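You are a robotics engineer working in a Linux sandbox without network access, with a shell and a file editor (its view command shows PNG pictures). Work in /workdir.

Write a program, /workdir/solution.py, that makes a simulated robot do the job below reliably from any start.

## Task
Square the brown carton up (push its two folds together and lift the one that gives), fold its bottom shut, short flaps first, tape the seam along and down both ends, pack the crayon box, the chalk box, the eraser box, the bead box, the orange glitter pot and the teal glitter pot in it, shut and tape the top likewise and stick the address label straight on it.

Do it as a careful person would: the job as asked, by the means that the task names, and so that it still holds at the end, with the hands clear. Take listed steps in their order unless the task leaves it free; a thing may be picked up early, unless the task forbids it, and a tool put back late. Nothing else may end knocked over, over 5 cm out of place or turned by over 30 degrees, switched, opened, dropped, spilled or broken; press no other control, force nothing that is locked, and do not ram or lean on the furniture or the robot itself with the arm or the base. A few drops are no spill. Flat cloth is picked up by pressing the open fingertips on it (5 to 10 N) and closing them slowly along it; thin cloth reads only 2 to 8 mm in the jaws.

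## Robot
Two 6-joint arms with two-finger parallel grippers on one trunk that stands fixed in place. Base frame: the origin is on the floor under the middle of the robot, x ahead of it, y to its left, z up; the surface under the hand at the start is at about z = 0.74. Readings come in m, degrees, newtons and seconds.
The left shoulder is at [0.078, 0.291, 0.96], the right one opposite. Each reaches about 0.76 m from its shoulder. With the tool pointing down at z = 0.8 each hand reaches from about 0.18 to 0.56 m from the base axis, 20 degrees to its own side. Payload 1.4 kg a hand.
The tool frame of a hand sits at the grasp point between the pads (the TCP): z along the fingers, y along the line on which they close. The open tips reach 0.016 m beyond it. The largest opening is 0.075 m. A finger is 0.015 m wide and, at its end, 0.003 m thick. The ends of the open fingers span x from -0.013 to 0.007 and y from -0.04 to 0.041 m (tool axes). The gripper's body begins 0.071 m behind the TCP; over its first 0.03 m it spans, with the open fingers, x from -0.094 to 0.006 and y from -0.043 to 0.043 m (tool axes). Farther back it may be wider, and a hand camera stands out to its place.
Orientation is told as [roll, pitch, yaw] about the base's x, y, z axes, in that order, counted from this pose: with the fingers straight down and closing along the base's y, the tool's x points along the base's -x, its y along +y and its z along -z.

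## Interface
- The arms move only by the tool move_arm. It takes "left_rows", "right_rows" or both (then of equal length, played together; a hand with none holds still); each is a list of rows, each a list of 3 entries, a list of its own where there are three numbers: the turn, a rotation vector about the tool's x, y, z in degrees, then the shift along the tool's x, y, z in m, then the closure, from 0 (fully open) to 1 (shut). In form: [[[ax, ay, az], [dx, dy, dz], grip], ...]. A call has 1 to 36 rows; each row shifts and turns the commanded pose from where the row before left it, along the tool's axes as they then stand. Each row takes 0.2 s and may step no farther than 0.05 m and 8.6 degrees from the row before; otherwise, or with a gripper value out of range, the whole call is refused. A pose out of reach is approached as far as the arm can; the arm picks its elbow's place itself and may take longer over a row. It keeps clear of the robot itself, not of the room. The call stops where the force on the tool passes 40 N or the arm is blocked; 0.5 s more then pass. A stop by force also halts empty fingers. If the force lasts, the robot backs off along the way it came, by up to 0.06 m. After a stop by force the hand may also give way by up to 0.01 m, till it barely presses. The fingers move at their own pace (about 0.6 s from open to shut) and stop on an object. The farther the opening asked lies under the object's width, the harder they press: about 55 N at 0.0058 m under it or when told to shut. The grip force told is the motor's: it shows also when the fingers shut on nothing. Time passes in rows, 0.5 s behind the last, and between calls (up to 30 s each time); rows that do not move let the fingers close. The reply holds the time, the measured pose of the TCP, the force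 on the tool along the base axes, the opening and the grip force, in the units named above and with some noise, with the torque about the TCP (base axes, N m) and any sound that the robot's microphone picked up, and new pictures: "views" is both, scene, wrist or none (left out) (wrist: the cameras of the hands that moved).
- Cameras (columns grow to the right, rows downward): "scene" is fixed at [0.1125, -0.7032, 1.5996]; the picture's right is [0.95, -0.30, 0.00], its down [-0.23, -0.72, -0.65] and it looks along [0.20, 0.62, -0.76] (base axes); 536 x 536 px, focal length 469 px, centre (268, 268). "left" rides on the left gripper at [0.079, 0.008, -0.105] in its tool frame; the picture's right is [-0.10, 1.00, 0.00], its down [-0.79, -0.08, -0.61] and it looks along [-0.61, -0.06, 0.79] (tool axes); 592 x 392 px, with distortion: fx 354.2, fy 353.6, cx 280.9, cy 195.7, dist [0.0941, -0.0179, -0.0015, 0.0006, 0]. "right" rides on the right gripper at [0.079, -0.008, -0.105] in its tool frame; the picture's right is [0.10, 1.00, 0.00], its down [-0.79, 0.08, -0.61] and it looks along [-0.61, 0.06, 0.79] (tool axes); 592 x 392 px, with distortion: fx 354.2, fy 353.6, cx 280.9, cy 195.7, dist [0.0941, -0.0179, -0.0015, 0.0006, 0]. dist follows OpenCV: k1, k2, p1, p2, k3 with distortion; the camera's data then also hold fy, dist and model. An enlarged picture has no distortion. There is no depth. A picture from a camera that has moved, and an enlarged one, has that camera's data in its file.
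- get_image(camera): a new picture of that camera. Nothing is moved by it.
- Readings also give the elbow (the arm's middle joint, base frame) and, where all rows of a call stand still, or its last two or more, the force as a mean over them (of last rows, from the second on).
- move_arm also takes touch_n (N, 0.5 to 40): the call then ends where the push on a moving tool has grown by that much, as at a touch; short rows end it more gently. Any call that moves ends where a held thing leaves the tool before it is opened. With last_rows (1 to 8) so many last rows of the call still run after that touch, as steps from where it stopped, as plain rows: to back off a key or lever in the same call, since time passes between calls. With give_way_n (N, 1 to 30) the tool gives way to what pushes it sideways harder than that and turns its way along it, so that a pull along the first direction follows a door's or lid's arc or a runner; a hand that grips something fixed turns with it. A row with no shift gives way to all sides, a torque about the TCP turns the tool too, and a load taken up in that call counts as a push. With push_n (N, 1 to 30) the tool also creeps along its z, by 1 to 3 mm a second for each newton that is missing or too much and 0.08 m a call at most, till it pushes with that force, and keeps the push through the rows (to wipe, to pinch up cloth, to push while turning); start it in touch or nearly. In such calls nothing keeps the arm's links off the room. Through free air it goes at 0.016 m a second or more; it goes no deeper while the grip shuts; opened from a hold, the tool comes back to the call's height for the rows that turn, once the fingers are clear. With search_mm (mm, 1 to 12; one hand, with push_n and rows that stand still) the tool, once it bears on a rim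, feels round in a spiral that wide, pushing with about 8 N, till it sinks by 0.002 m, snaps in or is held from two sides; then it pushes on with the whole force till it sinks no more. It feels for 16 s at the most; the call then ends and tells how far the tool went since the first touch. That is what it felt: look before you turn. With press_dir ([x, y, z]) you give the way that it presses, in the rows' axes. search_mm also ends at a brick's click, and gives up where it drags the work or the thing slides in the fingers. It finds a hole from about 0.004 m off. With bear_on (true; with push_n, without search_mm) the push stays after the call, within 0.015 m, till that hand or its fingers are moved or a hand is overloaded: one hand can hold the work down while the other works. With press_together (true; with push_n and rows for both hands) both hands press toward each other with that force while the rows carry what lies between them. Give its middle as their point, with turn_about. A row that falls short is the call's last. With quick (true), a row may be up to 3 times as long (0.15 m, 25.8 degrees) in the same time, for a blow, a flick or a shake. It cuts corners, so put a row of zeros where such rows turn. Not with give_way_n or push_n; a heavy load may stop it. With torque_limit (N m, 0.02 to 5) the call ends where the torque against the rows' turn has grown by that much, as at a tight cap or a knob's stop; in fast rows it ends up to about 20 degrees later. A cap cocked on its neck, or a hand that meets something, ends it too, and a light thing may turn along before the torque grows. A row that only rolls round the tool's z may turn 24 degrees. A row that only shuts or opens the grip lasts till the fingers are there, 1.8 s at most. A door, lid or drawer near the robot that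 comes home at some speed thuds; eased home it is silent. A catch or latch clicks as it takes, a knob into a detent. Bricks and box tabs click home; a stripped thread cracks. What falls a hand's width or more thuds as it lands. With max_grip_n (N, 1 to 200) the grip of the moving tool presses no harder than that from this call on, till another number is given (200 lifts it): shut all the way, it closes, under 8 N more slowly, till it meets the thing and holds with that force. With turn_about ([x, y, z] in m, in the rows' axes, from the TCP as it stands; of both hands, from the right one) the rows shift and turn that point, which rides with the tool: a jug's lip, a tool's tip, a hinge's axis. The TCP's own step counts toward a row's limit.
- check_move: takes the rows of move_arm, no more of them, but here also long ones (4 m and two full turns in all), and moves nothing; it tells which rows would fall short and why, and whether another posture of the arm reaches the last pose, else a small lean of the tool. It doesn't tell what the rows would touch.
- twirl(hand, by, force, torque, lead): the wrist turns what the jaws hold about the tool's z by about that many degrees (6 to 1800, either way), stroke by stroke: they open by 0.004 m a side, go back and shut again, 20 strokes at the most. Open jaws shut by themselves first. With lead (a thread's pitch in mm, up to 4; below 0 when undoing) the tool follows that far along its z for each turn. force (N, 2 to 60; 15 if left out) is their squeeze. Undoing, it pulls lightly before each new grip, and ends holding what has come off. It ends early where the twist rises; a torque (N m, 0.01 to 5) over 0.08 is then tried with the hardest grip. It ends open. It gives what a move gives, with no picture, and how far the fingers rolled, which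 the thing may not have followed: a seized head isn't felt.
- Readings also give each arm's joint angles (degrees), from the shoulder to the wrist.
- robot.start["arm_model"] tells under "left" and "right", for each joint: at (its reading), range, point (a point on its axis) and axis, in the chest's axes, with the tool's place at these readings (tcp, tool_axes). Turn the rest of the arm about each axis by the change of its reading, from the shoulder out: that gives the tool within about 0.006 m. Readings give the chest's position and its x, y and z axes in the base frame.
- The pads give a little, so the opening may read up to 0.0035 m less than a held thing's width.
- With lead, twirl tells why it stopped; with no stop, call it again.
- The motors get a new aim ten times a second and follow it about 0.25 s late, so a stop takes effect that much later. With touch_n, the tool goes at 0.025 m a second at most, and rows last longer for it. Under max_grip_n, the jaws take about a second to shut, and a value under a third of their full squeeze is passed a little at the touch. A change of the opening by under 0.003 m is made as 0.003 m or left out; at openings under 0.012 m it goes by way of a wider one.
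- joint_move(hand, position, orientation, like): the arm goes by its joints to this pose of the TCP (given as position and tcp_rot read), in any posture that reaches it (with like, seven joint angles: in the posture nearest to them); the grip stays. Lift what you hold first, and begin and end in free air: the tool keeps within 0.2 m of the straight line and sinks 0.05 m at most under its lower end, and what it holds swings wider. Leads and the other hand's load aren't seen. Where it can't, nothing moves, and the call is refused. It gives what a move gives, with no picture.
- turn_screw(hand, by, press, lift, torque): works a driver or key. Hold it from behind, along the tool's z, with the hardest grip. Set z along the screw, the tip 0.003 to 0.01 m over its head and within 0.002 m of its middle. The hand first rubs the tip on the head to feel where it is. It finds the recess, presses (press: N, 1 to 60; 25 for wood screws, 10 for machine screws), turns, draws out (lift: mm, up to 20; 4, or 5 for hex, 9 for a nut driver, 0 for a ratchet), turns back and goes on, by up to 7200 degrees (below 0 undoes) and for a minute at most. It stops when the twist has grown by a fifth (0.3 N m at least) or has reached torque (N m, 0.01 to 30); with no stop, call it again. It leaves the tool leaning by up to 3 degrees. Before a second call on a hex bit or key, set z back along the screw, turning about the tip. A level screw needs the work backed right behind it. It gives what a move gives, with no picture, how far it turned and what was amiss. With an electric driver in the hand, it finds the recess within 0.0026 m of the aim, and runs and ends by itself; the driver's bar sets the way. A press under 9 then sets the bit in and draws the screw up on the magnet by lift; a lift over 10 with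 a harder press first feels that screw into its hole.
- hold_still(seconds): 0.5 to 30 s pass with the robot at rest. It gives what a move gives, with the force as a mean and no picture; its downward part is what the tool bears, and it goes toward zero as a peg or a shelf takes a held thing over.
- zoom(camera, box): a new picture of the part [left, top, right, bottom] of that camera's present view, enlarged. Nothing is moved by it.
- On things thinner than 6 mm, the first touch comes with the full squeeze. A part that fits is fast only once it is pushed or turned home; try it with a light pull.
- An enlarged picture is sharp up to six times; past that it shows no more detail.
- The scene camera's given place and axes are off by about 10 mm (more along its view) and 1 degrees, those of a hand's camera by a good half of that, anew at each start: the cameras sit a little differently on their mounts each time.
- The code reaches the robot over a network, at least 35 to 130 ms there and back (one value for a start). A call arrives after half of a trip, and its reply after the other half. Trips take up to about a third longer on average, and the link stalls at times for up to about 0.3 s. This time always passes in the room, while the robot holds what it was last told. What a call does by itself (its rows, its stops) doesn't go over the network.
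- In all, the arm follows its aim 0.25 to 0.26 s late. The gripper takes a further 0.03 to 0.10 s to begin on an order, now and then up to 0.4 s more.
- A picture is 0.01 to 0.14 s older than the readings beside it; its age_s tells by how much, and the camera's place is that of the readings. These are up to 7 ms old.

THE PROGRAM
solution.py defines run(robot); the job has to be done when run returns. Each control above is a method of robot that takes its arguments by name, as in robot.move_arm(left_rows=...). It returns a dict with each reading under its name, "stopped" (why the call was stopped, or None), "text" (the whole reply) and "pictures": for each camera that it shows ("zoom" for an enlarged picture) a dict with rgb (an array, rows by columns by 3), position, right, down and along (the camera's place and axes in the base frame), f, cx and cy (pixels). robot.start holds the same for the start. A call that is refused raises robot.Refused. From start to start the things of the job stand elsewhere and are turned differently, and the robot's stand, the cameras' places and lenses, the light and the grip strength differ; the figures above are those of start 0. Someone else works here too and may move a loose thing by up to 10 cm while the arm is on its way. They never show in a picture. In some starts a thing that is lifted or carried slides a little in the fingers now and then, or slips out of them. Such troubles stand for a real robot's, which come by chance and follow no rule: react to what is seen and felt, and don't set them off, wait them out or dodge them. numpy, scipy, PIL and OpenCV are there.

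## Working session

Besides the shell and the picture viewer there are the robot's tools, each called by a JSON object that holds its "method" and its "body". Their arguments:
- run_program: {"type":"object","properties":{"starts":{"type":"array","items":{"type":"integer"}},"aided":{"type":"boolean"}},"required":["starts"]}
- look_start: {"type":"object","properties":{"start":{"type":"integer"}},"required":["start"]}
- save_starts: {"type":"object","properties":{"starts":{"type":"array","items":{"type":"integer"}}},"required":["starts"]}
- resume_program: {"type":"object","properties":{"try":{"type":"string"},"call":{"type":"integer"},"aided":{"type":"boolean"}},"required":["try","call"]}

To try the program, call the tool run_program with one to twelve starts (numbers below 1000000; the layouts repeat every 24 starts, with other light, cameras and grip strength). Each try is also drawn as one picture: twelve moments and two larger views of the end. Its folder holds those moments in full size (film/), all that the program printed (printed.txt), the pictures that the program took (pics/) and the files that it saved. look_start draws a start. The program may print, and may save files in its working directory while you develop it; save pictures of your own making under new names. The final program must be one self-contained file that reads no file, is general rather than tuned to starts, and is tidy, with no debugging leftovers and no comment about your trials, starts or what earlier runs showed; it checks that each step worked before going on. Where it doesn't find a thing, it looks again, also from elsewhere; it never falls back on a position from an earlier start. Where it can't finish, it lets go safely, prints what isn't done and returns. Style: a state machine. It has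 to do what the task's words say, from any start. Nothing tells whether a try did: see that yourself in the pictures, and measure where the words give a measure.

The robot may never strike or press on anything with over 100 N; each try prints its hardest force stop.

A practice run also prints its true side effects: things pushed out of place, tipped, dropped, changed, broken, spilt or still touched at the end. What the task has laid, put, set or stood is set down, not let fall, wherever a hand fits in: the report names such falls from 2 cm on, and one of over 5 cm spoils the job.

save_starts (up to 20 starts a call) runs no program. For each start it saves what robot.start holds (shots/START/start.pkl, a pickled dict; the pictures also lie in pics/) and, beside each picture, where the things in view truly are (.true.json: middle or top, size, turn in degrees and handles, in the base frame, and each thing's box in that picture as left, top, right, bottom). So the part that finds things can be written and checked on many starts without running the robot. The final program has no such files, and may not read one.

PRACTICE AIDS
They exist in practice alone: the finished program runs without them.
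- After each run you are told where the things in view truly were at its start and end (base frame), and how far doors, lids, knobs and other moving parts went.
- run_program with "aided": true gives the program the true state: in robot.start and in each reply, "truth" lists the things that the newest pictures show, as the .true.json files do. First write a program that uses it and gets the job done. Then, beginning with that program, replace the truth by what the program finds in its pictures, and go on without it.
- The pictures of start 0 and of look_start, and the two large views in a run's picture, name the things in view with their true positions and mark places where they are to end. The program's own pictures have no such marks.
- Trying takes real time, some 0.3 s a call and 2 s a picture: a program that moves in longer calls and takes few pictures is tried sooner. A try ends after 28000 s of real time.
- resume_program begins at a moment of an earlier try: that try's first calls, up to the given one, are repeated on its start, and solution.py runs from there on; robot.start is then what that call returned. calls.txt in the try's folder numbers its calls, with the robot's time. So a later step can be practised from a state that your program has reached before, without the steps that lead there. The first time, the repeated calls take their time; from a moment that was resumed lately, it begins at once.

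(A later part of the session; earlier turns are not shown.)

View /workdir/tmp/m.png

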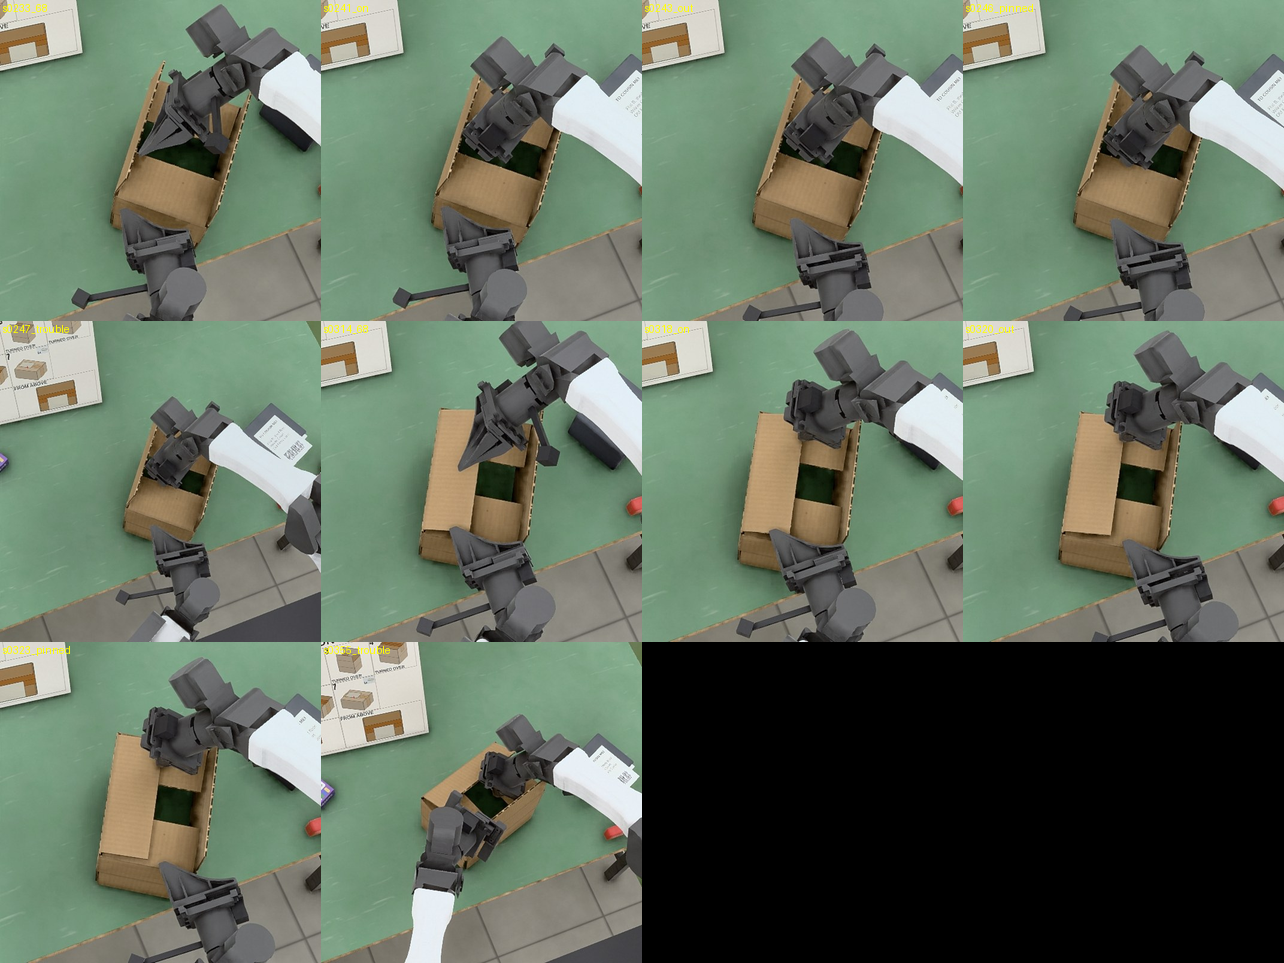

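```bash
cd /workdir; W=200 dev/r.sh 132_start41 226 234 | head; W=200 dev/r.sh 132_start41 276 | grep -v bear | head -40; grep -n " 22[89] \| 23[0-3] " runs/132_start41/calls.txt | cut -c1-200;  awk '$1>=228 && $1<=233' runs/132_start41/calls.txt | cut -c1-200
```

```text
   #227 carton (499,-53,861) -39 th90 (90,90,1,0) o0.90 c1.46 s0.88 |  Lb:102 Rb:109
  #230 t400 move_arm !! stopped in row 3 (left hand): the held thing left the tool; the commanded pose is now the measured one stopped in row 3 (left hand): the held thing left the tool; the commanded
#231 t401 bear l (445,44,906) e(-10,8,-30) r(4,5,0) f(-2,1,3) w0 F2 L(-10,-9,-10)
#232 t402 bear l (445,31,903) e(-4,2,-16) r(1,3,0) f(-2,1,4) w0 F2 L(10,9,-10)
#233 68 l (-116,50,42) e(-4,-1,-16) r3 f(-2,-1,4) w0 | r (-56,56,127) e(-3,2,-12) r2 f(1,-2,4) w0 T(502,-82,861) -40  Kb:10 Lb:61 Rb:88
#287 near l (19,100,0) e(-3,-2,-5) r1 f(-1,1,1) w0 | r (-64,19,49) e(1,-1,-5) r2 f(0,2,-5) w0 T(488,-68,861) -32  Kb:10 Lb:88 Rb:88
   #291 carton (486,-68,861) -32 th90 (79,94,0,10) o0.85 c1.46 s0.63 |  Kb:10 Lb:89 Rb:87
#293 fork l (-68,72,46) e(2,-3,5) r1 f(8,0,-9) w35 | r (-61,17,45) e(4,-3,-9) r2 f(0,1,-2) w0 T(488,-68,861) -32  Kb:10 Lb:103 Rb:87
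#295 off l (-68,72,46) e(2,-3,5) r1 f(7,0,-9) w35 | r (-78,28,67) e(3,-2,-10) r3 f(0,2,1) w0 T(488,-68,861) -32  Kb:10 Lb:103 Rb:87
#305 toe l (-68,72,45) e(3,-2,4) r1 f(6,0,-8) w35 | r (-45,44,47) e(3,-1,3) r1 f(-1,1,-5) w0 T(488,-67,861) -32  Kb:10 Lb:104 Rb:104
#307 foot l (-91,65,96) e(2,-2,5) r1 f(-7,0,4) w35 | r (-46,44,38) e(10,-1,-5) r1 f(-2,2,-7) w0 T(488,-68,861) -32  Kb:10 Lb:100 Rb:113
   #309 carton (487,-68,861) -31 th90 (90,90,0,11) o0.89 c1.43 s0.83 |  Kb:10 Lb:100 Rb:113
#314 68 l (-91,22,59) e(0,-2,3) r4 f(-3,0,0) w2 | r (-21,37,128) e(0,0,-8) r1 f(1,0,3) w0 T(493,-61,864) -31  Kb:72 Lb:88 Rb:89
#316 t565 above l (425,7,921) e(-2,0,2) r(-2,0,0) f(-2,1,-2) w2 F4 L(10,6,-10) | r (553,-76,955) e(1,0,-1) r(0,0,0) f(1,2,-1) w0 F10 L(-20,11,-18)
#318 on l (-90,22,58) e(-2,-1,-1) r1 f(-2,0,-2) w2 | r (59,11,73) e(-3,-5,8) r0 f(1,3,-7) w0 T(491,-57,861) -31  Kb:76 Lb:88 Rb:89
#320 out l (-105,-30,68) e(1,-1,-4) r1 f(-3,0,0) w20 | r (59,10,69) e(-3,-6,5) r1 f(0,2,-5) w0 T(491,-57,861) -31  Kb:78 Lb:88 Rb:89
#321 t569 flat l (385,-28,928) e(0,0,-5) r(1,1,0) f(-2,1,0) w20 F5 L(-10,9,10) | r (546,-81,915) e(-7,-6,3) r(-1,1,-1) f(2,2,-9) w0 F6 L(-6,11,-18)
#323 pinned l (-106,-29,67) e(-1,0,-5) r1 f(-2,0,0) w20 | r (60,9,54) e(-2,-8,3) r1 f(0,3,-14) w0 T(491,-57,861) -31  Kb:90 Lb:90 Rb:90
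   #328 carton (489,-59,861) -30 th90 (90,90,1,90) o0.95 c1.61 s0.86 |  Kb:90 Lb:90 Rb:90
#330 leaned l (-78,-31,117) e(2,0,-1) r1 f(-8,2,3) w45 | r (61,8,54) e(1,-10,3) r4 f(0,2,-12) w0 T(493,-56,861) -34  Kb:90 Fb:9 Lb:90 Rb:90
   #335 carton (491,-58,861) -34 th90 (90,90,11,90) o0.89 c1.47 s0.74 |  Kb:90 Fb:9 Lb:90 Rb:90
#337 both l (-70,-45,41) e(1,-25,-8) r6 f(-1,3,-12) w70 | r (59,1,51) e(1,-4,0) r2 f(0,1,-12) w0 T(505,-41,861) -39  Kb:88 Fb:9 Lb:118 Rb:90
   #342 carton (503,-44,861) -40 th90 (90,90,9,90) o0.88 c1.48 s0.72 |  Kb:88 Fb:9 Lb:90 Rb:91
#344 both l (-72,-43,44) e(2,-22,-5) r5 f(1,3,-15) w70 | r (51,-11,25) e(0,-14,-26) r5 f(-1,0,-7) w0 T(519,-36,861) -51  Kb:53 Lb:118 Rb:116
   #351 carton (524,-51,861) -58 th90 (90,90,2,90) o0.83 c1.42 s0.62 |  Kb:54 Lb:87 Rb:115
#353 both l (-74,-42,46) e(5,-21,-3) r5 f(1,3,-15) w70 | r (27,-11,20) e(4,-18,-31) r6 f(0,-1,-7) w0 T(540,-55,861) -71  Kb:52 Lb:117 Rb:109
#354 t642 trouble l (458,-10,991) e(0,-1,-1) r(0,-1,0) f(-2,2,1) w70 F2 L(-10,-9,10) | r (538,-84,881) e(-15,-10,-31) r(-3,5,-2) f(-1,0,-6) w0 F6 L(-6,11,-17)
   #355 trouble T(540,-56,861) -71  Kb:52 Lb:89 Rb:109
TROUBLE fold the last flap does not go down @fold:2919>right_flap:1683>hold_shut:1590
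== review #361 t658 wall 431
end #361 t658 wall 431 ['fold the bottom shut and tape it', 'pack the crayon box', 'pack the chalk box', 'pack the eraser box', 'pack the bead box', 'pack the orange glitter pot', 'pack the teal glitt

228 395.9 s move_arm
229 398.3 s move_arm
230 400.3 s move_arm
231 401.1 s move_arm
232 402.5 s move_arm
233 402.6 s zoom
```

```bash
cd /workdir; dev/m.sh 132_start41 4 0.6 0227 0328 0330 0335 0337; grep -n "hold left\|attitude\|stance" runs/132_start41/log.txt | tail -5; awk '$1>=324 && $1<=331' runs/132_start41/calls.txt | cut -c1-200; ls runs/132_start41/
```

```text
51:  stance F (0.02, 24, -15) (18,14,15,15,15,13,13,12)
52:  stance N (0.02, 12, -10) (18,20,20,19,19,17,17,16)
53:  hold left L (-0.09, 64, -1) (-2,29,32,25,29,16,16)
54:  hold left R (0.08, -56, 1) (38,42,46,48,34,50,48)
55:  attitude right (17,17,9,21,22,21,22,21,22,21,22,21,22,21,22,21,22,21,22,21,22) (29,51,-81)
324 576.7 s move_arm
325 577.7 s move_arm
326 578.7 s move_arm
327 578.8 s get_image
328 578.8 s zoom
329 591.1 s move_arm
330 591.1 s zoom
331 595.5 s move_arm
calls.txt
ck_0191_centre.pkl
ck_0191_fold.pkl
ck_0254_review.pkl
ck_0263_centre.pkl
ck_0275_centre.pkl
ck_0275_fold.pkl
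ck_0361_review.pkl
d0208_fold0.pkl
d0208_fold1.pkl
d0227_fold0.pkl
d0227_fold1.pkl
d0263_review0.pkl
d0263_review1.pkl
d0263_review2.pkl
d0275_centre0.pkl
d0291_fold0.pkl
d0291_fold1.pkl
d0309_fold0.pkl
d0309_fold1.pkl
d0328_fold0.pkl
d0328_fold1.pkl
d0335_fold0.pkl
d0335_fold1.pkl
d0342_fold0.pkl
d0342_fold1.pkl
d0351_fold0.pkl
d0351_fold1.pkl
film
film.png
log.txt
pics
printed.txt
s0203_near.jpg
s0208_fold0.jpg
s0208_fold1.jpg
s0210_fork.jpg
s0212_off.jpg
s0223_toe.jpg
s0225_foot.jpg
s0227_fold0.jpg
s0227_fold1.jpg
s0233_68.jpg
s0241_on.jpg
s0243_out.jpg
s0246_pinned.jpg
s0247_trouble.jpg
s0263_review0.jpg
s0263_review1.jpg
s0263_review2.jpg
s0275_centre0.jpg
s0287_near.jpg
s0291_fold0.jpg
s0291_fold1.jpg
s0293_fork.jpg
s0295_off.jpg
s0305_toe.jpg
s0307_foot.jpg
s0309_fold0.jpg
s0309_fold1.jpg
s0314_68.jpg
s0318_on.jpg
s0320_out.jpg
s0323_pinned.jpg
s0328_fold0.jpg
s0328_fold1.jpg
s0330_leaned.jpg
s0335_fold0.jpg
s0335_fold1.jpg
s0337_both.jpg
s0342_fold0.jpg
s0342_fold1.jpg
s0344_both.jpg
s0351_fold0.jpg
s0351_fold1.jpg
s0353_both.jpg
s0355_trouble.jpg
solution.py
```

View /workdir/tmp/m.png

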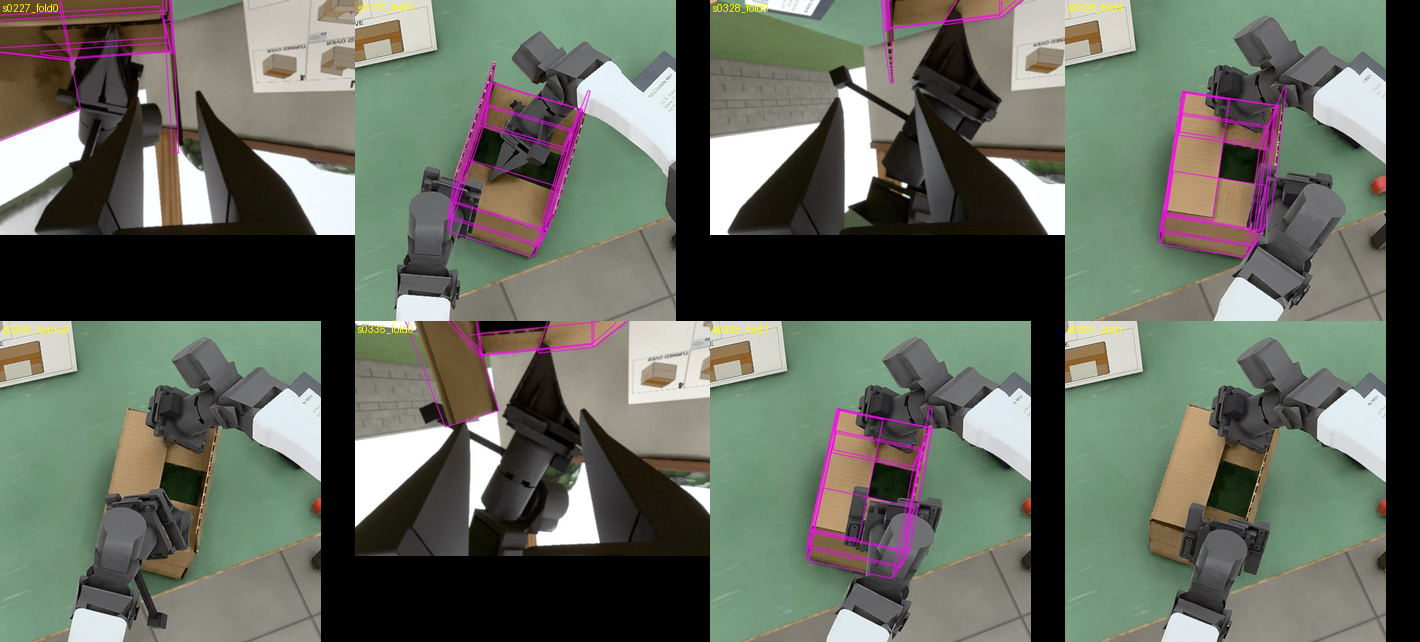

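```bash
cd /workdir; cat > tmp/e.py <<'EOF'
exec(open('dev/ed.py').read())
sub('h_job','max(.13 - on_table(carton.pose.p), 0)','max(.11 - on_table(carton.pose.p), 0)')
sub('g2_flaps','def best_hold(body, hand, side, keys, cartons, options, partners=(None,)):','def best_hold(body, hand, side, keys, cartons, options, partners=(None,), deep=200):')
sub('g2_flaps','.2 * abs(skew) + 200 * abs(along)','.2 * abs(skew) + deep * abs(along)')
sub('g2_flaps','holds(-9, -7), q[[0, 1, 1, 1, 2]])','holds(-9, -7), q[[0, 1, 1, 1, 2]], DEEP)')
sub('g2_flaps','SPAN = .07','DEEP = 200\nSPAN = .07')
sub('g2_flaps','((pinned, .052), (90, .048))','((pinned, .048), (90, .044))')
sub('g2_flaps','[carton.flap(RIGHT), carton.flap(RIGHT, 1, 45)]','[carton.flap(RIGHT, 1, angle) for angle in (0, 20, 45)]')
EOF
python3 tmp/e.py; cat src/*.py > tmp/lib.py; cd dev; cat > ../tmp/v.py <<'EOF'
import sys; sys.path.insert(0,'/workdir/dev')
from off import *
b=fake_body()
for x,y,yaw,low in ((.47,-.05,-38,OPEN),(.49,-.06,-38,OPEN),(.487,-.068,-32,OPEN),(.46,-.04,-44,OPEN),(.435,-.05,-38,OPEN),(.47,-.05,-38,SHUT),(.49,-.06,-38,SHUT)):
    C=standing(x,y,yaw,upper=(0,60 if low==OPEN else 25,0,0),lower=low); print('---',x,y,yaw,low[0])
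    for lib.DEEP in (200,3000,9000):
        L=[]; lib.log=lambda *a: L.append(' '.join(map(str,a))); Folding(b,None,C)
        print(L[2],(L[4][:30]+L[4][-14:]) if lib.DEEP==3000 else '')
EOF
python3 ../tmp/v.py
```

```text
--- 0.47 -0.05 -38 0.0
  hold left L (-0.09, 64, -1) (26,35,32,31,29,16,17) 
  hold left L (-0.09, 64, -1) (26,35,32,31,29,16,17)   attitude right (16,19,12,20,1) (20,35,-91)
  hold left L (-0.09, 64, -1) (26,35,32,31,29,16,17) 
--- 0.49 -0.06 -38 0.0
  hold left L (-0.09, 64, -1) (28,35,31,27,29,16,17) 
  hold left L (-0.09, 64, -1) (28,35,31,27,29,16,17)   attitude right (12,17,12,17,8) (20,35,-91)
  hold left L (-0.09, 64, -1) (28,35,31,27,29,16,17) 
--- 0.487 -0.068 -32 0.0
  hold left L (-0.09, 64, -1) (19,34,30,25,29,16,17) 
  hold left L (-0.09, 64, -1) (19,34,30,25,29,16,17)   attitude right (15,18,7,19,20) (29,51,-81)
  hold left L (-0.09, 64, -1) (19,34,30,25,29,16,17) 
--- 0.46 -0.04 -44 0.0
  hold left L (-0.09, 64, -1) (29,30,30,26,29,10,16) 
  hold left L (-0.09, 64, -1) (29,30,30,26,29,10,16)   attitude right (15,19,17,19,0) (38,14,-91)
  hold left L (-0.09, 64, -1) (29,30,30,26,29,10,16) 
--- 0.435 -0.05 -38 0.0
  hold left L (-0.09, 64, -1) (29,30,30,26,29,13,13) 
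  hold left L (-0.09, 64, -1) (29,30,30,26,29,13,13)   attitude right (15,19,18,19,20) (7,40,-91)
  hold left L (-0.09, 64, -1) (29,30,30,26,29,13,13) 
--- 0.47 -0.05 -38 90.0
  hold left L (-0.09, 60, -1) (27,35,31,26,24,9,6) 
  hold left L (-0.08, 64, -1) (21,27,25,23,24,8,7)   attitude right (21,21,17,23,5) (38,14,-91)
  hold left L (-0.08, 64, -1) (21,27,25,23,24,8,7) 
--- 0.49 -0.06 -38 90.0
  hold left L (-0.09, 64, -1) (29,35,32,30,26,9,17) 
  hold left L (-0.09, 64, -1) (29,35,32,30,26,9,17)   attitude right (18,21,17,21,2) (38,14,-91)
  hold left L (-0.09, 64, -1) (29,35,32,30,26,9,17) 
```

```bash
cd /workdir/dev; cat > ../tmp/v.py <<'EOF'
import sys; sys.path.insert(0,'/workdir/dev')
from off import *
b=fake_body(); lib.log=lambda *a: None
bh=lib.best_hold
def spy(body,hand,side,keys,cartons,options,partners=(None,),deep=200):
    if side==LEFT:
        P=list(partners)+[partners[-1]]*9
        for h in [(a,s,-1) for a in (-.09,-.08,-.07) for s in (64,56)]:
            po=[astride(cartons[0],side,h,k) for k in keys]
            print(h,ints([body.ease(hand,stack([p]),[TABLE_TOP]+cartons[0].flaps_up(side),width=k.width,partner=q)[0] for p,k,q in zip(po,keys,P)]),ints([body.ease(hand,stack([p]),[],width=k.width)[0] for p,k in zip(po,keys)]),ints([body.arms[hand].room(p) for p in po]))
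        print([ints(1000*cartons[0].pose.local(body.right.pose_at(q)@TIP)) for q in partners])
    return bh(body,hand,side,keys,cartons,options,partners,deep)
lib.best_hold=spy
for x,y,yaw,low in ((.47,-.05,-38,OPEN),(.47,-.05,-38,SHUT)):
    C=standing(x,y,yaw,upper=(0,60 if low==OPEN else 25,0,0),lower=low); print('---',x,y,yaw,low[0]); Folding(b,None,C)
EOF
python3 ../tmp/v.py
```

```text
--- 0.47 -0.05 -38 0.0
(-0.09, 64, -1) (26,35,32,31,29,16,17) (49,42,40,37,35,16,23) (49,42,40,37,35,16,23)
(-0.09, 56, -1) (22,34,24,16,17,0,8) (46,50,49,46,38,25,19) (46,50,49,46,38,25,19)
(-0.08, 64, -1) (21,27,24,22,24,6,7) (50,44,42,40,37,17,24) (50,44,42,40,37,17,24)
(-0.08, 56, -1) (18,26,15,6,7,-5,-2) (45,49,50,48,38,26,20) (45,49,50,48,38,26,20)
(-0.07, 64, -1) (12,18,16,12,14,-2,-3) (49,46,44,42,39,18,25) (49,46,44,42,39,18,25)
(-0.07, 56, -1) (11,18,7,-3,-3,-5,-7) (44,48,49,50,39,26,20) (44,48,49,50,39,26,20)
['(-62,10,54)', '(-53,33,42)', '(-53,33,42)', '(-53,33,42)', '(-19,30,138)']
--- 0.47 -0.05 -38 90.0
(-0.09, 64, -1) (29,34,32,31,24,6,4) (38,34,32,31,24,6,4) (38,34,32,31,24,6,15)
(-0.09, 56, -1) (25,33,24,18,17,2,8) (47,42,40,38,38,20,11) (47,42,40,38,38,20,22)
(-0.08, 64, -1) (21,27,25,23,24,8,7) (40,36,35,34,25,8,11) (40,36,35,34,25,8,16)
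(-0.08, 56, -1) (21,26,16,8,7,-2,-2) (49,44,42,41,38,22,18) (49,44,42,41,38,22,22)
(-0.07, 64, -1) (12,19,17,14,14,2,-3) (43,39,37,36,26,9,17) (43,39,37,36,26,9,17)
(-0.07, 56, -1) (12,19,7,-1,-3,-3,-10) (50,46,45,43,39,23,23) (50,46,45,43,39,23,23)
['(-62,-6,54)', '(-53,28,42)', '(-53,28,42)', '(-53,28,42)', '(-19,25,138)']
```

```bash
cd /workdir; cat > tmp/e.py <<'EOF'
exec(open('dev/ed.py').read())
sub('g2_flaps','DEEP = 200\n','')
sub('g2_flaps','q[[0, 1, 1, 1, 2]], DEEP)','q[[0, 1, 1, 1, 2]], deep=6000)')
sub('g2_flaps','''(25, FLAP + .035, ARCH))]
''','''(25, FLAP + .035, ARCH))]
        self.lift.append(self.lift[-1].shifted(carton.pose.R @ vec(.015, -.03, .015)))
''')
sub('g2_flaps','''for poses in (self.foot, self.turn, self.fork, self.lean, self.pin):''','''for poses in (self.foot, self.lift, self.turn, self.fork, self.lean, self.pin):''')
sub('g2_flaps','''        body.bear("left", [(pose, -3 * Z) for pose in self.turn[4:6]]); dbg("68")
        if norm(body.left.lag) > .018:
            raise Trouble("the left flap does not turn")
        body.things["carton"] = self.shut(NEAR, FAR).folded([LEFT], self.pinned)
        body.right.presses_at = TIP
        body.approach("right", self.pin[0].shifted(.03 * Z), 1, 0); arms("above")
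        body.move(right=(self.pin[0], -5 * Z), speed=.06); dbg("on")''','''        body.bear("left", [(pose, -6 * Z) for pose in self.turn[4:6]], vec(.5, .5, 1)); dbg("68")
        if norm(body.left.lag) > .018 or not body.left.pinching:
            raise Trouble("the left flap does not turn")
        self.follow(self.shut(NEAR, FAR).folded([LEFT], self.pinned), bend=(0, 0, 0, 4))
        body.right.presses_at = TIP
        body.approach("right", self.pin[0].shifted(.03 * Z), 1, 0); arms("above")
        body.move(right=(self.pin[0], -6 * Z), speed=.06); dbg("on")''')
sub('g2_flaps','(self.turn[3], -2 * Z)]','(self.turn[3], -4 * Z)]')
sub('g2_flaps','body.move(right=-12 * Z); dbg("pinned")','body.move(right=-13 * Z); dbg("pinned")')
sub('g2_flaps','''        way = spanning(carton, np.clip(carton.upper[RIGHT], 20, 45))''','''        if carton.upper[RIGHT] < 15:
            break
        way = spanning(carton, np.clip(carton.upper[RIGHT], 20, 45))''')
EOF
python3 tmp/e.py; cat src/*.py > tmp/lib.py; cd dev; cat > ../tmp/v.py <<'EOF'
import sys; sys.path.insert(0,'/workdir/dev')
from off import *
b=fake_body()
for x,y,yaw,low in ((.47,-.05,-38,OPEN),(.49,-.06,-38,OPEN),(.487,-.068,-32,OPEN),(.505,-.06,-38,OPEN),(.46,-.04,-44,OPEN),(.435,-.05,-38,OPEN),(.47,-.05,-38,SHUT),(.49,-.06,-38,SHUT),(.435,-.05,-38,SHUT),(.48,-.06,-32,SHUT),(.46,-.04,-44,SHUT)):
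    C=standing(x,y,yaw,upper=(0,60 if low==OPEN else 25,0,0),lower=low)
    L=[]; lib.log=lambda *a: L.append(' '.join(map(str,a))); F=Folding(b,None,C)
    print(x,y,yaw,low[0],L[2],(L[4][16:30]+L[4][-14:]),ints([b.right.room(p) for p in F.lift]),ints([b.left.room(p) for p in (F.turn[6],drawn_back(F.turn[6],.02))]))
EOF
python3 ../tmp/v.py
```

```text
0.47 -0.05 -38 0.0   hold left L (-0.09, 64, -1) (26,35,32,31,29,16,17)  (16,19,12,20,1) (20,35,-91) (17,17,17,17) (23,23)
0.49 -0.06 -38 0.0   hold left L (-0.09, 64, -1) (28,35,31,27,29,16,17)  (12,17,12,17,8) (20,35,-91) (15,15,15,15) (25,24)
0.487 -0.068 -32 0.0   hold left L (-0.09, 64, -1) (19,34,30,25,29,16,17)  (15,18,7,19,20) (29,51,-81) (13,11,11,9) (20,18)
0.505 -0.06 -38 0.0   hold left L (-0.09, 64, -1) (28,34,30,25,29,16,17)  (16,17,6,20,21) (45,38,-81) (12,11,12,12) (25,24)
0.46 -0.04 -44 0.0   hold left L (-0.09, 64, -1) (29,30,30,26,29,10,16)  (15,19,17,19,0) (38,14,-91) (19,19,19,19) (16,16)
0.435 -0.05 -38 0.0   hold left L (-0.09, 64, -1) (29,30,30,26,29,13,13)  (15,19,18,19,20) (7,40,-91) (19,18,18,11) (22,19)
0.47 -0.05 -38 90.0   hold left L (-0.08, 64, -1) (21,27,25,23,24,8,7)  (21,21,17,23,5) (38,14,-91) (20,21,22,23) (16,16)
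0.49 -0.06 -38 90.0   hold left L (-0.09, 64, -1) (29,35,32,30,26,9,17)  (18,21,17,21,2) (38,14,-91) (18,19,21,21) (17,17)
0.435 -0.05 -38 90.0   hold left L (-0.09, 52, -1) (27,25,18,15,9,-3,3)  (18,20,22,20,2) (16,13,-98) (19,19,20,16) (14,11)
0.48 -0.06 -32 90.0   hold left L (-0.09, 64, -1) (28,35,31,27,29,15,12)  (22,20,13,24,5) (20,35,-91) (18,17,19,19) (22,20)
0.46 -0.04 -44 90.0   hold left L (-0.08, 64, -1) (20,22,24,16,19,0,4)  (18,20,20,20,0) (16,13,-98) (18,18,20,18) (8,7)
```

```bash
cd /workdir/dev; cat > ../tmp/v.py <<'EOF'
import sys; sys.path.insert(0,'/workdir/dev')
from off import *
b=fake_body(); lib.log=lambda *a: None
C=standing(.47,-.05,-38)
for a in (-.09,-.08,-.07):
    for r in (.045,.035):
        print(a,r,end=''); why(b,'left',[astride(C,LEFT,(a,64,-1),Key(t,t,0,r)) for t in (52,69,75)],[C.flap(RIGHT),C.wall(NEAR),C.flap(NEAR,1,90)],0)
        print('       RIGHT only',[round(1000*b.clearance('left',b.left.angles(astride(C,LEFT,(a,64,-1),Key(t,t,0,r)))[None],[C.flap(RIGHT)],width=0)[0]) for t in (52,69,75)])
EOF
python3 ../tmp/v.py
```

```text
-0.09 0.045    j(52,11,140,-44,123,-43):35 o2 b18 22 | j(57,23,142,-64,132,-62):24 o2 b18 10 | j(58,28,142,-72,134,-69):16 o2 b18 5
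       RIGHT only [24, 12, 11]
-0.09 0.035    j(51,12,141,-46,122,-44):34 o2 b18 16 | j(55,23,143,-66,130,-62):22 o2 b18 6 | j(56,28,143,-74,132,-69):14 o2 b18 2
       RIGHT only [30, 16, 14]
-0.08 0.045    j(52,13,138,-44,123,-43):37 o0 b33 19 | j(56,24,140,-63,131,-62):25 o0 b26 3 | j(57,29,140,-71,133,-69):17 o0 b26 1
       RIGHT only [19, 3, 1]
-0.08 0.035    j(51,14,139,-46,121,-44):36 o2 b18 16 | j(55,25,140,-65,130,-62):23 o2 b18 6 | j(55,29,140,-73,131,-70):15 o2 b19 2
       RIGHT only [22, 10, 7]
-0.07 0.045    j(52,14,136,-43,122,-44):39 o0 b33 9 | j(56,25,137,-62,131,-62):26 o0 b26 -3 | j(56,30,137,-70,132,-69):18 o0 b26 -7
       RIGHT only [9, -3, -7]
-0.07 0.035    j(50,15,137,-45,121,-44):38 o0 b33 13 | j(54,26,138,-64,129,-62):24 o2 b21 3 | j(55,30,138,-71,131,-70):17 o2 b21 -2
       RIGHT only [13, 6, 3]
```

```bash
cd /workdir; cat > tmp/e.py <<'EOF'
exec(open('dev/ed.py').read())
sub('g2_flaps',', deep=6000)',')')
sub('g2_flaps',', deep=200):','):')
sub('g2_flaps','deep * abs(along)','200 * abs(along)')
sub('g2_flaps','''        self.lift.append(self.lift[-1].shifted(carton.pose.R @ vec(.015, -.03, .015)))
''','')
sub('g1_square','for lean in (-15, 0, 15) for flip','for lean in (-10, 0, 8, 15) for flip')
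sub('g1_square','1.5 * slope - .6 * lean + .3 * abs(skew)','1.5 * slope + .1 * (lean - 3) ** 2 + .3 * abs(skew)')
EOF
python3 tmp/e.py; dev/b.sh dev/y4.py 129_start33/135 129_start41/191; cd dev; python3 sq.py 1 3 5 9 12 17 | cut -c1-120
```

```text
resume: runs/129_start33/ck_0135_square.pkl at 211.0
resume: runs/129_start41/ck_0191_centre.pkl at 337.9
1 work (470,-50) flat (506,-30) -26 -> (490,0) -80 sq 18 {'left': 0, 'right': -20} up 14 (25,0,-1,30,-58) 2 2s
3 work (470,-50) flat (441,116) -70 -> (441,116) -70 sq 17 {'left': 0, 'right': -20} up 14 (35,0,-1,30,-58) 1 1s
5 work (470,-50) flat (438,81) -110 -> (438,81) -110 sq 16 {'left': -20, 'right': 0} up 12 (45,0,-1,30,-58) 1 1s
9 work (470,-50) flat (441,99) -114 -> (441,99) -114 sq 13 {'left': -20, 'right': 0} up 14 (45,0,-1,30,-58) 1 1s
12 work (470,-50) flat (397,131) -90 -> (450,120) -90 sq 20 {'left': 0, 'right': -10} up 12 (45,0,-1,30,-58) 3 3s
17 work (490,-60) flat (490,77) -80 -> (490,77) -80 sq 17 {'left': 0, 'right': -20} up 14 (25,0,-1,45,-18) 1 1s
```

{"method": "resume_program", "body": {"try": "129_start41", "call": 191, "aided": true}}

```text
start 41: the program ran to its end; ended at 462 s after 69 calls; force stops 0; side effects: mailing back bottom is still touched; mailing front bottom is still touched; picture: runs/133_start41/film.png
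truly, at the start (base frame, m): brown carton middle [0.477, 0.149, 0.742], turned -80.0 degrees; crayon box middle [0.633, 0.484, 0.75], turned -71.0 degrees; brown carton inside top [0.438, 0.142, 0.818], turned -80.0 degrees; chalk box middle [0.479, 0.43, 0.752], turned 157.0 degrees; eraser box middle [0.731, 0.28, 0.754], turned -61.0 degrees; bead box middle [0.498, 0.554, 0.755], turned 47.0 degrees; orange glitter pot middle [0.759, 0.502, 0.761], turned -142.0 degrees; teal glitter pot middle [0.58, 0.362, 0.761], turned -72.0 degrees; address label middle [0.518, -0.378, 0.815], turned -65.0 degrees; brown carton back bottom flap middle [0.422, -0.014, 0.751], turned to 0.0 degrees (shut 90.0, open 0.0); brown carton right bottom flap middle [0.431, -0.043, 0.744], turned to -0.0 degrees (shut 90.0, open 0.0); brown carton front bottom flap middle [0.395, 0.134, 0.742], turned to 0.0 degrees (shut 90.0, open 0.0); brown carton left bottom flap middle [0.393, 0.164, 0.748], turned to 0.0 degrees (shut 90.0, open 0.0); brown carton back wall middle [0.504, 0.001, 0.751], turned to 178.0 degrees (shut 90.0, open 0.0); brown carton left wall middle [0.472, 0.178, 0.748], turned to 2.0 degrees (shut 90.0, open 0.0); brown carton back top flap middle [0.587, 0.016, 0.751], turned to 0.0 degrees (shut 90.0, open 0.0)
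truly, at the end (base frame, m): brown carton middle [0.443, -0.112, 0.861], turned -40.0 degrees; crayon box middle [0.633, 0.484, 0.75], turned -71.0 degrees; brown carton inside top [0.492, -0.053, 0.901], turned -40.0 degrees; chalk box middle [0.479, 0.43, 0.752], turned 157.0 degrees; eraser box middle [0.731, 0.28, 0.754], turned -61.0 degrees; bead box middle [0.498, 0.554, 0.755], turned 47.0 degrees; orange glitter pot middle [0.759, 0.502, 0.761], turned -142.0 degrees; teal glitter pot middle [0.58, 0.362, 0.761], turned -72.0 degrees; address label middle [0.518, -0.378, 0.815], turned -65.0 degrees; brown carton left bottom flap middle [0.44, -0.011, 0.903], turned to 90.0 degrees (shut 90.0, open 0.0); brown carton left wall middle [0.412, 0.014, 0.861], turned to 88.0 degrees (shut 90.0, open 0.0); brown carton right bottom flap middle [0.548, -0.097, 0.903], turned to 90.0 degrees (shut 90.0, open 0.0); brown carton front bottom flap middle [0.468, -0.082, 0.907], turned to 89.4 degrees (shut 90.0, open 0.0); brown carton back bottom flap middle [0.521, -0.026, 0.907], turned to 90.3 degrees (shut 90.0, open 0.0); brown carton right wall middle [0.577, -0.122, 0.861], turned to 88.0 degrees (shut 90.0, open 0.0); brown carton back wall middle [0.545, 0.004, 0.861], turned to 92.0 degrees (shut 90.0, open 0.0)
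truly, parts that move: brown carton back bottom flap turns from 90 (shut) to 0 (open) degrees: 0 at the start, -1.5 to 90.3 on the way, 90.3 at the end; brown carton right bottom flap turns from 90 (shut) to 0 (open) degrees: -0 at the start, -0 to 114.4 on the way, 90 at the end; brown carton front bottom flap turns from 90 (shut) to 0 (open) degrees: 0 at the start, -1.3 to 89.4 on the way, 89.4 at the end; brown carton left bottom flap turns from 90 (shut) to 0 (open) degrees: 0 at the start, -0.1 to 103.8 on the way, 90 at the end; brown carton back wall turns from 90 (shut) to 0 (open) degrees: 178 at the start, 92 to 178 on the way, 92 at the end; brown carton left wall turns from 90 (shut) to 0 (open) degrees: 2 at the start, 2 to 88 on the way, 88 at the end; brown carton back top flap turns from 90 (shut) to 0 (open) degrees: 0 at the start, 0 to 0.5 on the way, 0.1 at the end; brown carton left top flap turns from 90 (shut) to 0 (open) degrees: 0 at the start, 0 to 0 on the way, 0 at the end
state tape todo 10
```

```bash
cd /workdir; W=200 dev/r.sh 133_start41 226 247 | grep -v bear | cut -c1-190; dev/b.sh dev/y1.py
```

```text
#230 68 l (-89,28,59) e(1,-2,0) r2 f(-4,-1,-2) w2 | r (-21,35,128) e(-2,2,-10) r1 f(1,-1,3) w0 T(496,-54,861) -40  Kb:73 Lb:88 Rb:89
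   #232 carton (495,-57,861) -39 th90 (90,90,1,64) o0.90 c1.59 s1.04 |  Kb:73 Lb:88 Rb:89
#236 t414 above l (444,25,919) e(-1,-1,0) r(0,0,0) f(-3,1,-4) w2 F6 L(10,9,-10) | r (563,-69,962) e(2,1,8) r(1,-1,0) f(0,1,0) w0 F10 L(-3,-8,-9)
#238 on l (-89,28,57) e(-1,-2,-2) r1 f(-3,-1,-4) w2 | r (56,18,68) e(-6,-11,4) r2 f(1,3,-7) w0 T(496,-52,861) -40  Kb:76 Lb:88 Rb:89
#240 out l (-105,-21,72) e(1,3,-1) r0 f(-5,-2,1) w20 | r (56,17,65) e(-6,-11,2) r2 f(1,3,-7) w0 T(496,-52,861) -40  Kb:79 Lb:88 Rb:89
#241 t420 flat l (401,-1,933) e(2,2,-1) r(0,0,0) f(-5,1,1) w20 F5 L(-10,9,-3) | r (548,-76,912) e(-13,-7,0) r(-1,2,0) f(2,2,-8) w0 F7 L(-3,9,-10)
#243 pinned l (-106,-22,72) e(0,3,-1) r0 f(-5,-2,1) w20 | r (56,17,52) e(-6,-11,1) r2 f(0,2,-14) w0 T(496,-51,861) -40  Kb:90 Lb:90 Rb:90
```

{"method": "run_program", "body": {"starts": [48,49,51,53,54,56,57,59,61,65,67,69], "aided": true}}

```text
start 48: the program ran to its end; ended at 683 s after 354 calls; force stops 0; side effects: none; picture: runs/134_start48/film.png
truly, at the start (base frame, m): brown carton middle [0.328, -0.046, 0.742], turned 14.0 degrees; crayon box middle [0.272, 0.198, 0.75], turned -115.0 degrees; brown carton inside top [0.337, -0.084, 0.818], turned 14.0 degrees; chalk box middle [0.277, 0.436, 0.752], turned -82.0 degrees; eraser box middle [0.384, 0.414, 0.754], turned -60.0 degrees; bead box middle [0.553, 0.399, 0.755], turned 106.0 degrees; orange glitter pot middle [0.448, 0.275, 0.761], turned -117.0 degrees; teal glitter pot middle [0.443, 0.186, 0.761], turned -160.0 degrees; address label middle [0.406, -0.489, 0.815], turned -103.0 degrees; brown carton left wall middle [0.298, -0.053, 0.748], turned to 2.0 degrees (shut 90.0, open 0.0); brown carton left bottom flap middle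 [0.318, -0.13, 0.748], turned to 0.0 degrees (shut 90.0, open 0.0); brown carton front bottom flap middle [0.348, -0.127, 0.742], turned to 0.0 degrees (shut 90.0, open 0.0); brown carton left top flap middle [0.279, 0.024, 0.748], turned to 0.0 degrees (shut 90.0, open 0.0); brown carton front top flap middle [0.307, 0.036, 0.742], turned to 0.0 degrees (shut 90.0, open 0.0); brown carton back wall middle [0.473, -0.009, 0.751], turned to 178.0 degrees (shut 90.0, open 0.0); brown carton back bottom flap middle [0.494, -0.09, 0.751], turned to 0.0 degrees (shut 90.0, open 0.0)
truly, at the end (base frame, m): brown carton middle [0.419, -0.119, 0.861], turned -36.0 degrees; crayon box middle [0.566, 0.257, 0.75], turned -33.0 degrees; brown carton inside top [0.465, -0.057, 0.901], turned -36.0 degrees; chalk box middle [0.277, 0.436, 0.752], turned -82.0 degrees; eraser box middle [0.384, 0.414, 0.754], turned -60.0 degrees; bead box middle [0.553, 0.399, 0.755], turned 106.0 degrees; orange glitter pot middle [0.45, 0.314, 0.761], turned -144.0 degrees; teal glitter pot middle [0.346, 0.298, 0.761], turned 173.0 degrees; address label middle [0.406, -0.489, 0.815], turned -103.0 degrees; red tape gun middle [0.235, -0.48, 0.769], turned -100.0 degrees; label feeder middle [0.431, -0.495, 0.777], turned -103.0 degrees
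truly, parts that move: brown carton left wall turns from 90 (shut) to 0 (open) degrees: 2 at the start, 2 to 128.4 on the way, 87.1 at the end; brown carton left bottom flap turns from 90 (shut) to 0 (open) degrees: 0 at the start, -0.2 to 101.7 on the way, 60.2 at the end; brown carton front bottom flap turns from 90 (shut) to 0 (open) degrees: 0 at the start, -1.1 to 0.1 on the way, -1.1 at the end; brown carton left top flap turns from 90 (shut) to 0 (open) degrees: 0 at the start, 0 to 1.7 on the way, 0.1 at the end; brown carton front top flap turns from 90 (shut) to 0 (open) degrees: 0 at the start, 0 to 0.6 on the way, 0.5 at the end; brown carton back wall turns from 90 (shut) to 0 (open) degrees: 178 at the start, 51.6 to 178 on the way, 92.8 at the end; brown carton back bottom flap turns from 90 (shut) to 0 (open) degrees: 0 at the start, -7.9 to 0.5 on the way, 0.1 at the end; brown carton back top flap turns from 90 (shut) to 0 (open) degrees: 0 at the start, 0 to 1.2 on the way, 1.1 at the end
fold: the left flap is not between the jaws
review: the carton is not as expected
review: the carton is not as expected
state review todo 10

start 49: the program ran to its end; ended at 1532 s after 749 calls; force stops 0; side effects: none; picture: runs/134_start49/film.png
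truly, at the start (base frame, m): brown carton middle [0.44, 0.002, 0.742], turned -26.0 degrees; crayon box middle [0.404, 0.368, 0.75], turned -170.0 degrees; brown carton inside top [0.423, -0.033, 0.818], turned -26.0 degrees; chalk box middle [0.745, 0.254, 0.752], turned -130.0 degrees; eraser box middle [0.515, 0.347, 0.754], turned -71.0 degrees; bead box middle [0.466, 0.203, 0.755], turned 23.0 degrees; orange glitter pot middle [0.365, 0.236, 0.761], turned -97.0 degrees; teal glitter pot middle [0.307, 0.358, 0.761], turned 37.0 degrees; address label middle [0.484, -0.483, 0.815], turned -86.0 degrees; brown carton left bottom flap middle [0.378, -0.056, 0.748], turned to 0.0 degrees (shut 90.0, open 0.0); brown carton front bottom flap middle [0.403, -0.073, 0.742], turned to 0.0 degrees (shut 90.0, open 0.0); brown carton left wall middle [0.413, 0.016, 0.748], turned to 2.0 degrees (shut 90.0, open 0.0); brown carton left top flap middle [0.448, 0.087, 0.748], turned to 0.0 degrees (shut 90.0, open 0.0); brown carton front top flap middle [0.477, 0.078, 0.742], turned to 0.0 degrees (shut 90.0, open 0.0); brown carton back bottom flap middle [0.538, -0.139, 0.751], turned to 0.0 degrees (shut 90.0, open 0.0); brown carton back wall middle [0.575, -0.064, 0.751], turned to 178.0 degrees (shut 90.0, open 0.0)
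truly, at the end (base frame, m): brown carton middle [0.423, -0.118, 0.787], turned 147.0 degrees; crayon box middle [0.491, -0.095, 0.757], turned 149.0 degrees; brown carton inside top [0.465, -0.053, 0.748], turned 147.0 degrees; chalk box middle [0.745, 0.254, 0.752], turned -130.0 degrees; eraser box middle [0.515, 0.347, 0.754], turned -71.0 degrees; bead box middle [0.592, 0.36, 0.755], turned 6.0 degrees; orange glitter pot middle [0.303, 0.245, 0.761], turned -141.0 degrees; teal glitter pot middle [0.307, 0.358, 0.761], turned 37.0 degrees; address label middle [0.484, -0.483, 0.815], turned -86.0 degrees; red tape gun middle [0.259, -0.476, 0.769], turned 43.0 degrees; label feeder middle [0.51, -0.481, 0.777], turned -86.0 degrees
truly, parts that move: brown carton left bottom flap turns from 90 (shut) to 0 (open) degrees: 0 at the start, -0.3 to 108.7 on the way, 89.7 at the end; brown carton front bottom flap turns from 90 (shut) to 0 (open) degrees: 0 at the start, -1.5 to 90.3 on the way, 90 at the end; brown carton left wall turns from 90 (shut) to 0 (open) degrees: 2 at the start, 2 to 127.3 on the way, 88.2 at the end; brown carton left top flap turns from 90 (shut) to 0 (open) degrees: 0 at the start, -3.5 to 1 on the way, -1.1 at the end; brown carton front top flap turns from 90 (shut) to 0 (open) degrees: 0 at the start, 0 to 30.7 on the way, 9.9 at the end; brown carton back bottom flap turns from 90 (shut) to 0 (open) degrees: 0 at the start, -9.3 to 90.3 on the way, 90 at the end; brown carton back wall turns from 90 (shut) to 0 (open) degrees: 178 at the start, 52.7 to 178 on the way, 91.8 at the end; brown carton back top flap turns from 90 (shut) to 0 (open) degrees: 0 at the start, -0.2 to 12.1 on the way, 0.7 at the end
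tape: the left arm cannot reach
fold: the left flap is not between the jaws
pack: the left arm cannot reach
state centre todo 8

start 51: the program ran to its end; ended at 299 s after 208 calls; force stops 0; side effects: none; picture: runs/134_start51/film.png
truly, at the start (base frame, m): brown carton middle [0.416, 0.185, 0.742], turned -70.0 degrees; crayon box middle [0.687, 0.099, 0.75], turned -153.0 degrees; brown carton inside top [0.379, 0.172, 0.818], turned -70.0 degrees; chalk box middle [0.492, 0.379, 0.752], turned 105.0 degrees; eraser box middle [0.6, 0.267, 0.754], turned -89.0 degrees; bead box middle [0.58, 0.488, 0.755], turned -28.0 degrees; orange glitter pot middle [0.698, 0.299, 0.761], turned 99.0 degrees; teal glitter pot middle [0.648, 0.37, 0.761], turned 71.0 degrees; address label middle [0.546, -0.38, 0.815], turned -65.0 degrees; brown carton back bottom flap middle [0.389, 0.016, 0.751], turned to 0.0 degrees (shut 90.0, open 0.0); brown carton front bottom flap middle [0.337, 0.156, 0.742], turned to 0.0 degrees (shut 90.0, open 0.0); brown carton left bottom flap middle [0.331, 0.186, 0.748], turned to 0.0 degrees (shut 90.0, open 0.0); brown carton back wall middle [0.468, 0.045, 0.751], turned to 178.0 degrees (shut 90.0, open 0.0); brown carton left wall middle [0.406, 0.214, 0.748], turned to 2.0 degrees (shut 90.0, open 0.0); brown carton left top flap middle [0.481, 0.241, 0.748], turned to 0.0 degrees (shut 90.0, open 0.0); brown carton front top flap middle [0.495, 0.214, 0.742], turned to 0.0 degrees (shut 90.0, open 0.0)
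truly, at the end (base frame, m): brown carton middle [0.416, 0.185, 0.742], turned -70.0 degrees; crayon box middle [0.687, 0.099, 0.75], turned -153.0 degrees; brown carton inside top [0.379, 0.172, 0.818], turned -70.0 degrees; chalk box middle [0.492, 0.379, 0.752], turned 105.0 degrees; eraser box middle [0.6, 0.267, 0.754], turned -89.0 degrees; bead box middle [0.58, 0.488, 0.755], turned -28.0 degrees; orange glitter pot middle [0.698, 0.299, 0.761], turned 99.0 degrees; teal glitter pot middle [0.648, 0.37, 0.761], turned 71.0 degrees; address label middle [0.546, -0.38, 0.815], turned -65.0 degrees; red tape gun middle [0.324, -0.483, 0.769], turned 55.0 degrees; brown carton left bottom flap middle [0.331, 0.186, 0.748], turned to 0.0 degrees (shut 90.0, open 0.0); brown carton left wall middle [0.406, 0.214, 0.748], turned to 2.0 degrees (shut 90.0, open 0.0)
truly, parts that move: brown carton back bottom flap turns from 90 (shut) to 0 (open) degrees: 0 at the start, 0 to 0 on the way, 0 at the end; brown carton front bottom flap turns from 90 (shut) to 0 (open) degrees: 0 at the start, 0 to 0 on the way, 0 at the end; brown carton left bottom flap turns from 90 (shut) to 0 (open) degrees: 0 at the start, 0 to 0 on the way, 0 at the end; brown carton back wall turns from 90 (shut) to 0 (open) degrees: 178 at the start, 178 to 178 on the way, 178 at the end; brown carton left wall turns from 90 (shut) to 0 (open) degrees: 2 at the start, 2 to 2 on the way, 2 at the end; brown carton left top flap turns from 90 (shut) to 0 (open) degrees: 0 at the start, 0 to 0 on the way, 0 at the end; brown carton front top flap turns from 90 (shut) to 0 (open) degrees: 0 at the start, 0 to 0 on the way, 0 at the end; brown carton back top flap turns from 90 (shut) to 0 (open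) degrees: 0 at the start, 0 to 0 on the way, 0 at the end
loop ('make_room', 11)
state make_room todo 11

start 53: the program ran to its end; ended at 1311 s after 709 calls; force stops 1, the hardest at 40 N; side effects: none; picture: runs/134_start53/film.png
truly, at the start (base frame, m): brown carton middle [0.463, 0.15, 0.742], turned -110.0 degrees; crayon box middle [0.489, 0.375, 0.75], turned 166.0 degrees; brown carton inside top [0.425, 0.164, 0.818], turned -110.0 degrees; chalk box middle [0.501, 0.574, 0.752], turned 168.0 degrees; eraser box middle [0.637, 0.462, 0.754], turned 22.0 degrees; bead box middle [0.387, 0.498, 0.755], turned 129.0 degrees; orange glitter pot middle [0.613, 0.331, 0.761], turned 131.0 degrees; teal glitter pot middle [0.723, 0.272, 0.761], turned 57.0 degrees; address label middle [0.466, -0.358, 0.815], turned -74.0 degrees; brown carton back bottom flap middle [0.333, 0.038, 0.751], turned to 0.0 degrees (shut 90.0, open 0.0); brown carton back wall middle [0.412, 0.009, 0.751], turned to 178.0 degrees (shut 90.0, open 0.0); brown carton left bottom flap middle [0.398, 0.206, 0.748], turned to 0.0 degrees (shut 90.0, open 0.0); brown carton front bottom flap middle [0.384, 0.179, 0.742], turned to 0.0 degrees (shut 90.0, open 0.0); brown carton back top flap middle [0.491, -0.019, 0.751], turned to 0.0 degrees (shut 90.0, open 0.0); brown carton left wall middle [0.473, 0.179, 0.748], turned to 2.0 degrees (shut 90.0, open 0.0); red tape gun middle [0.524, -0.149, 0.769], turned -1.0 degrees
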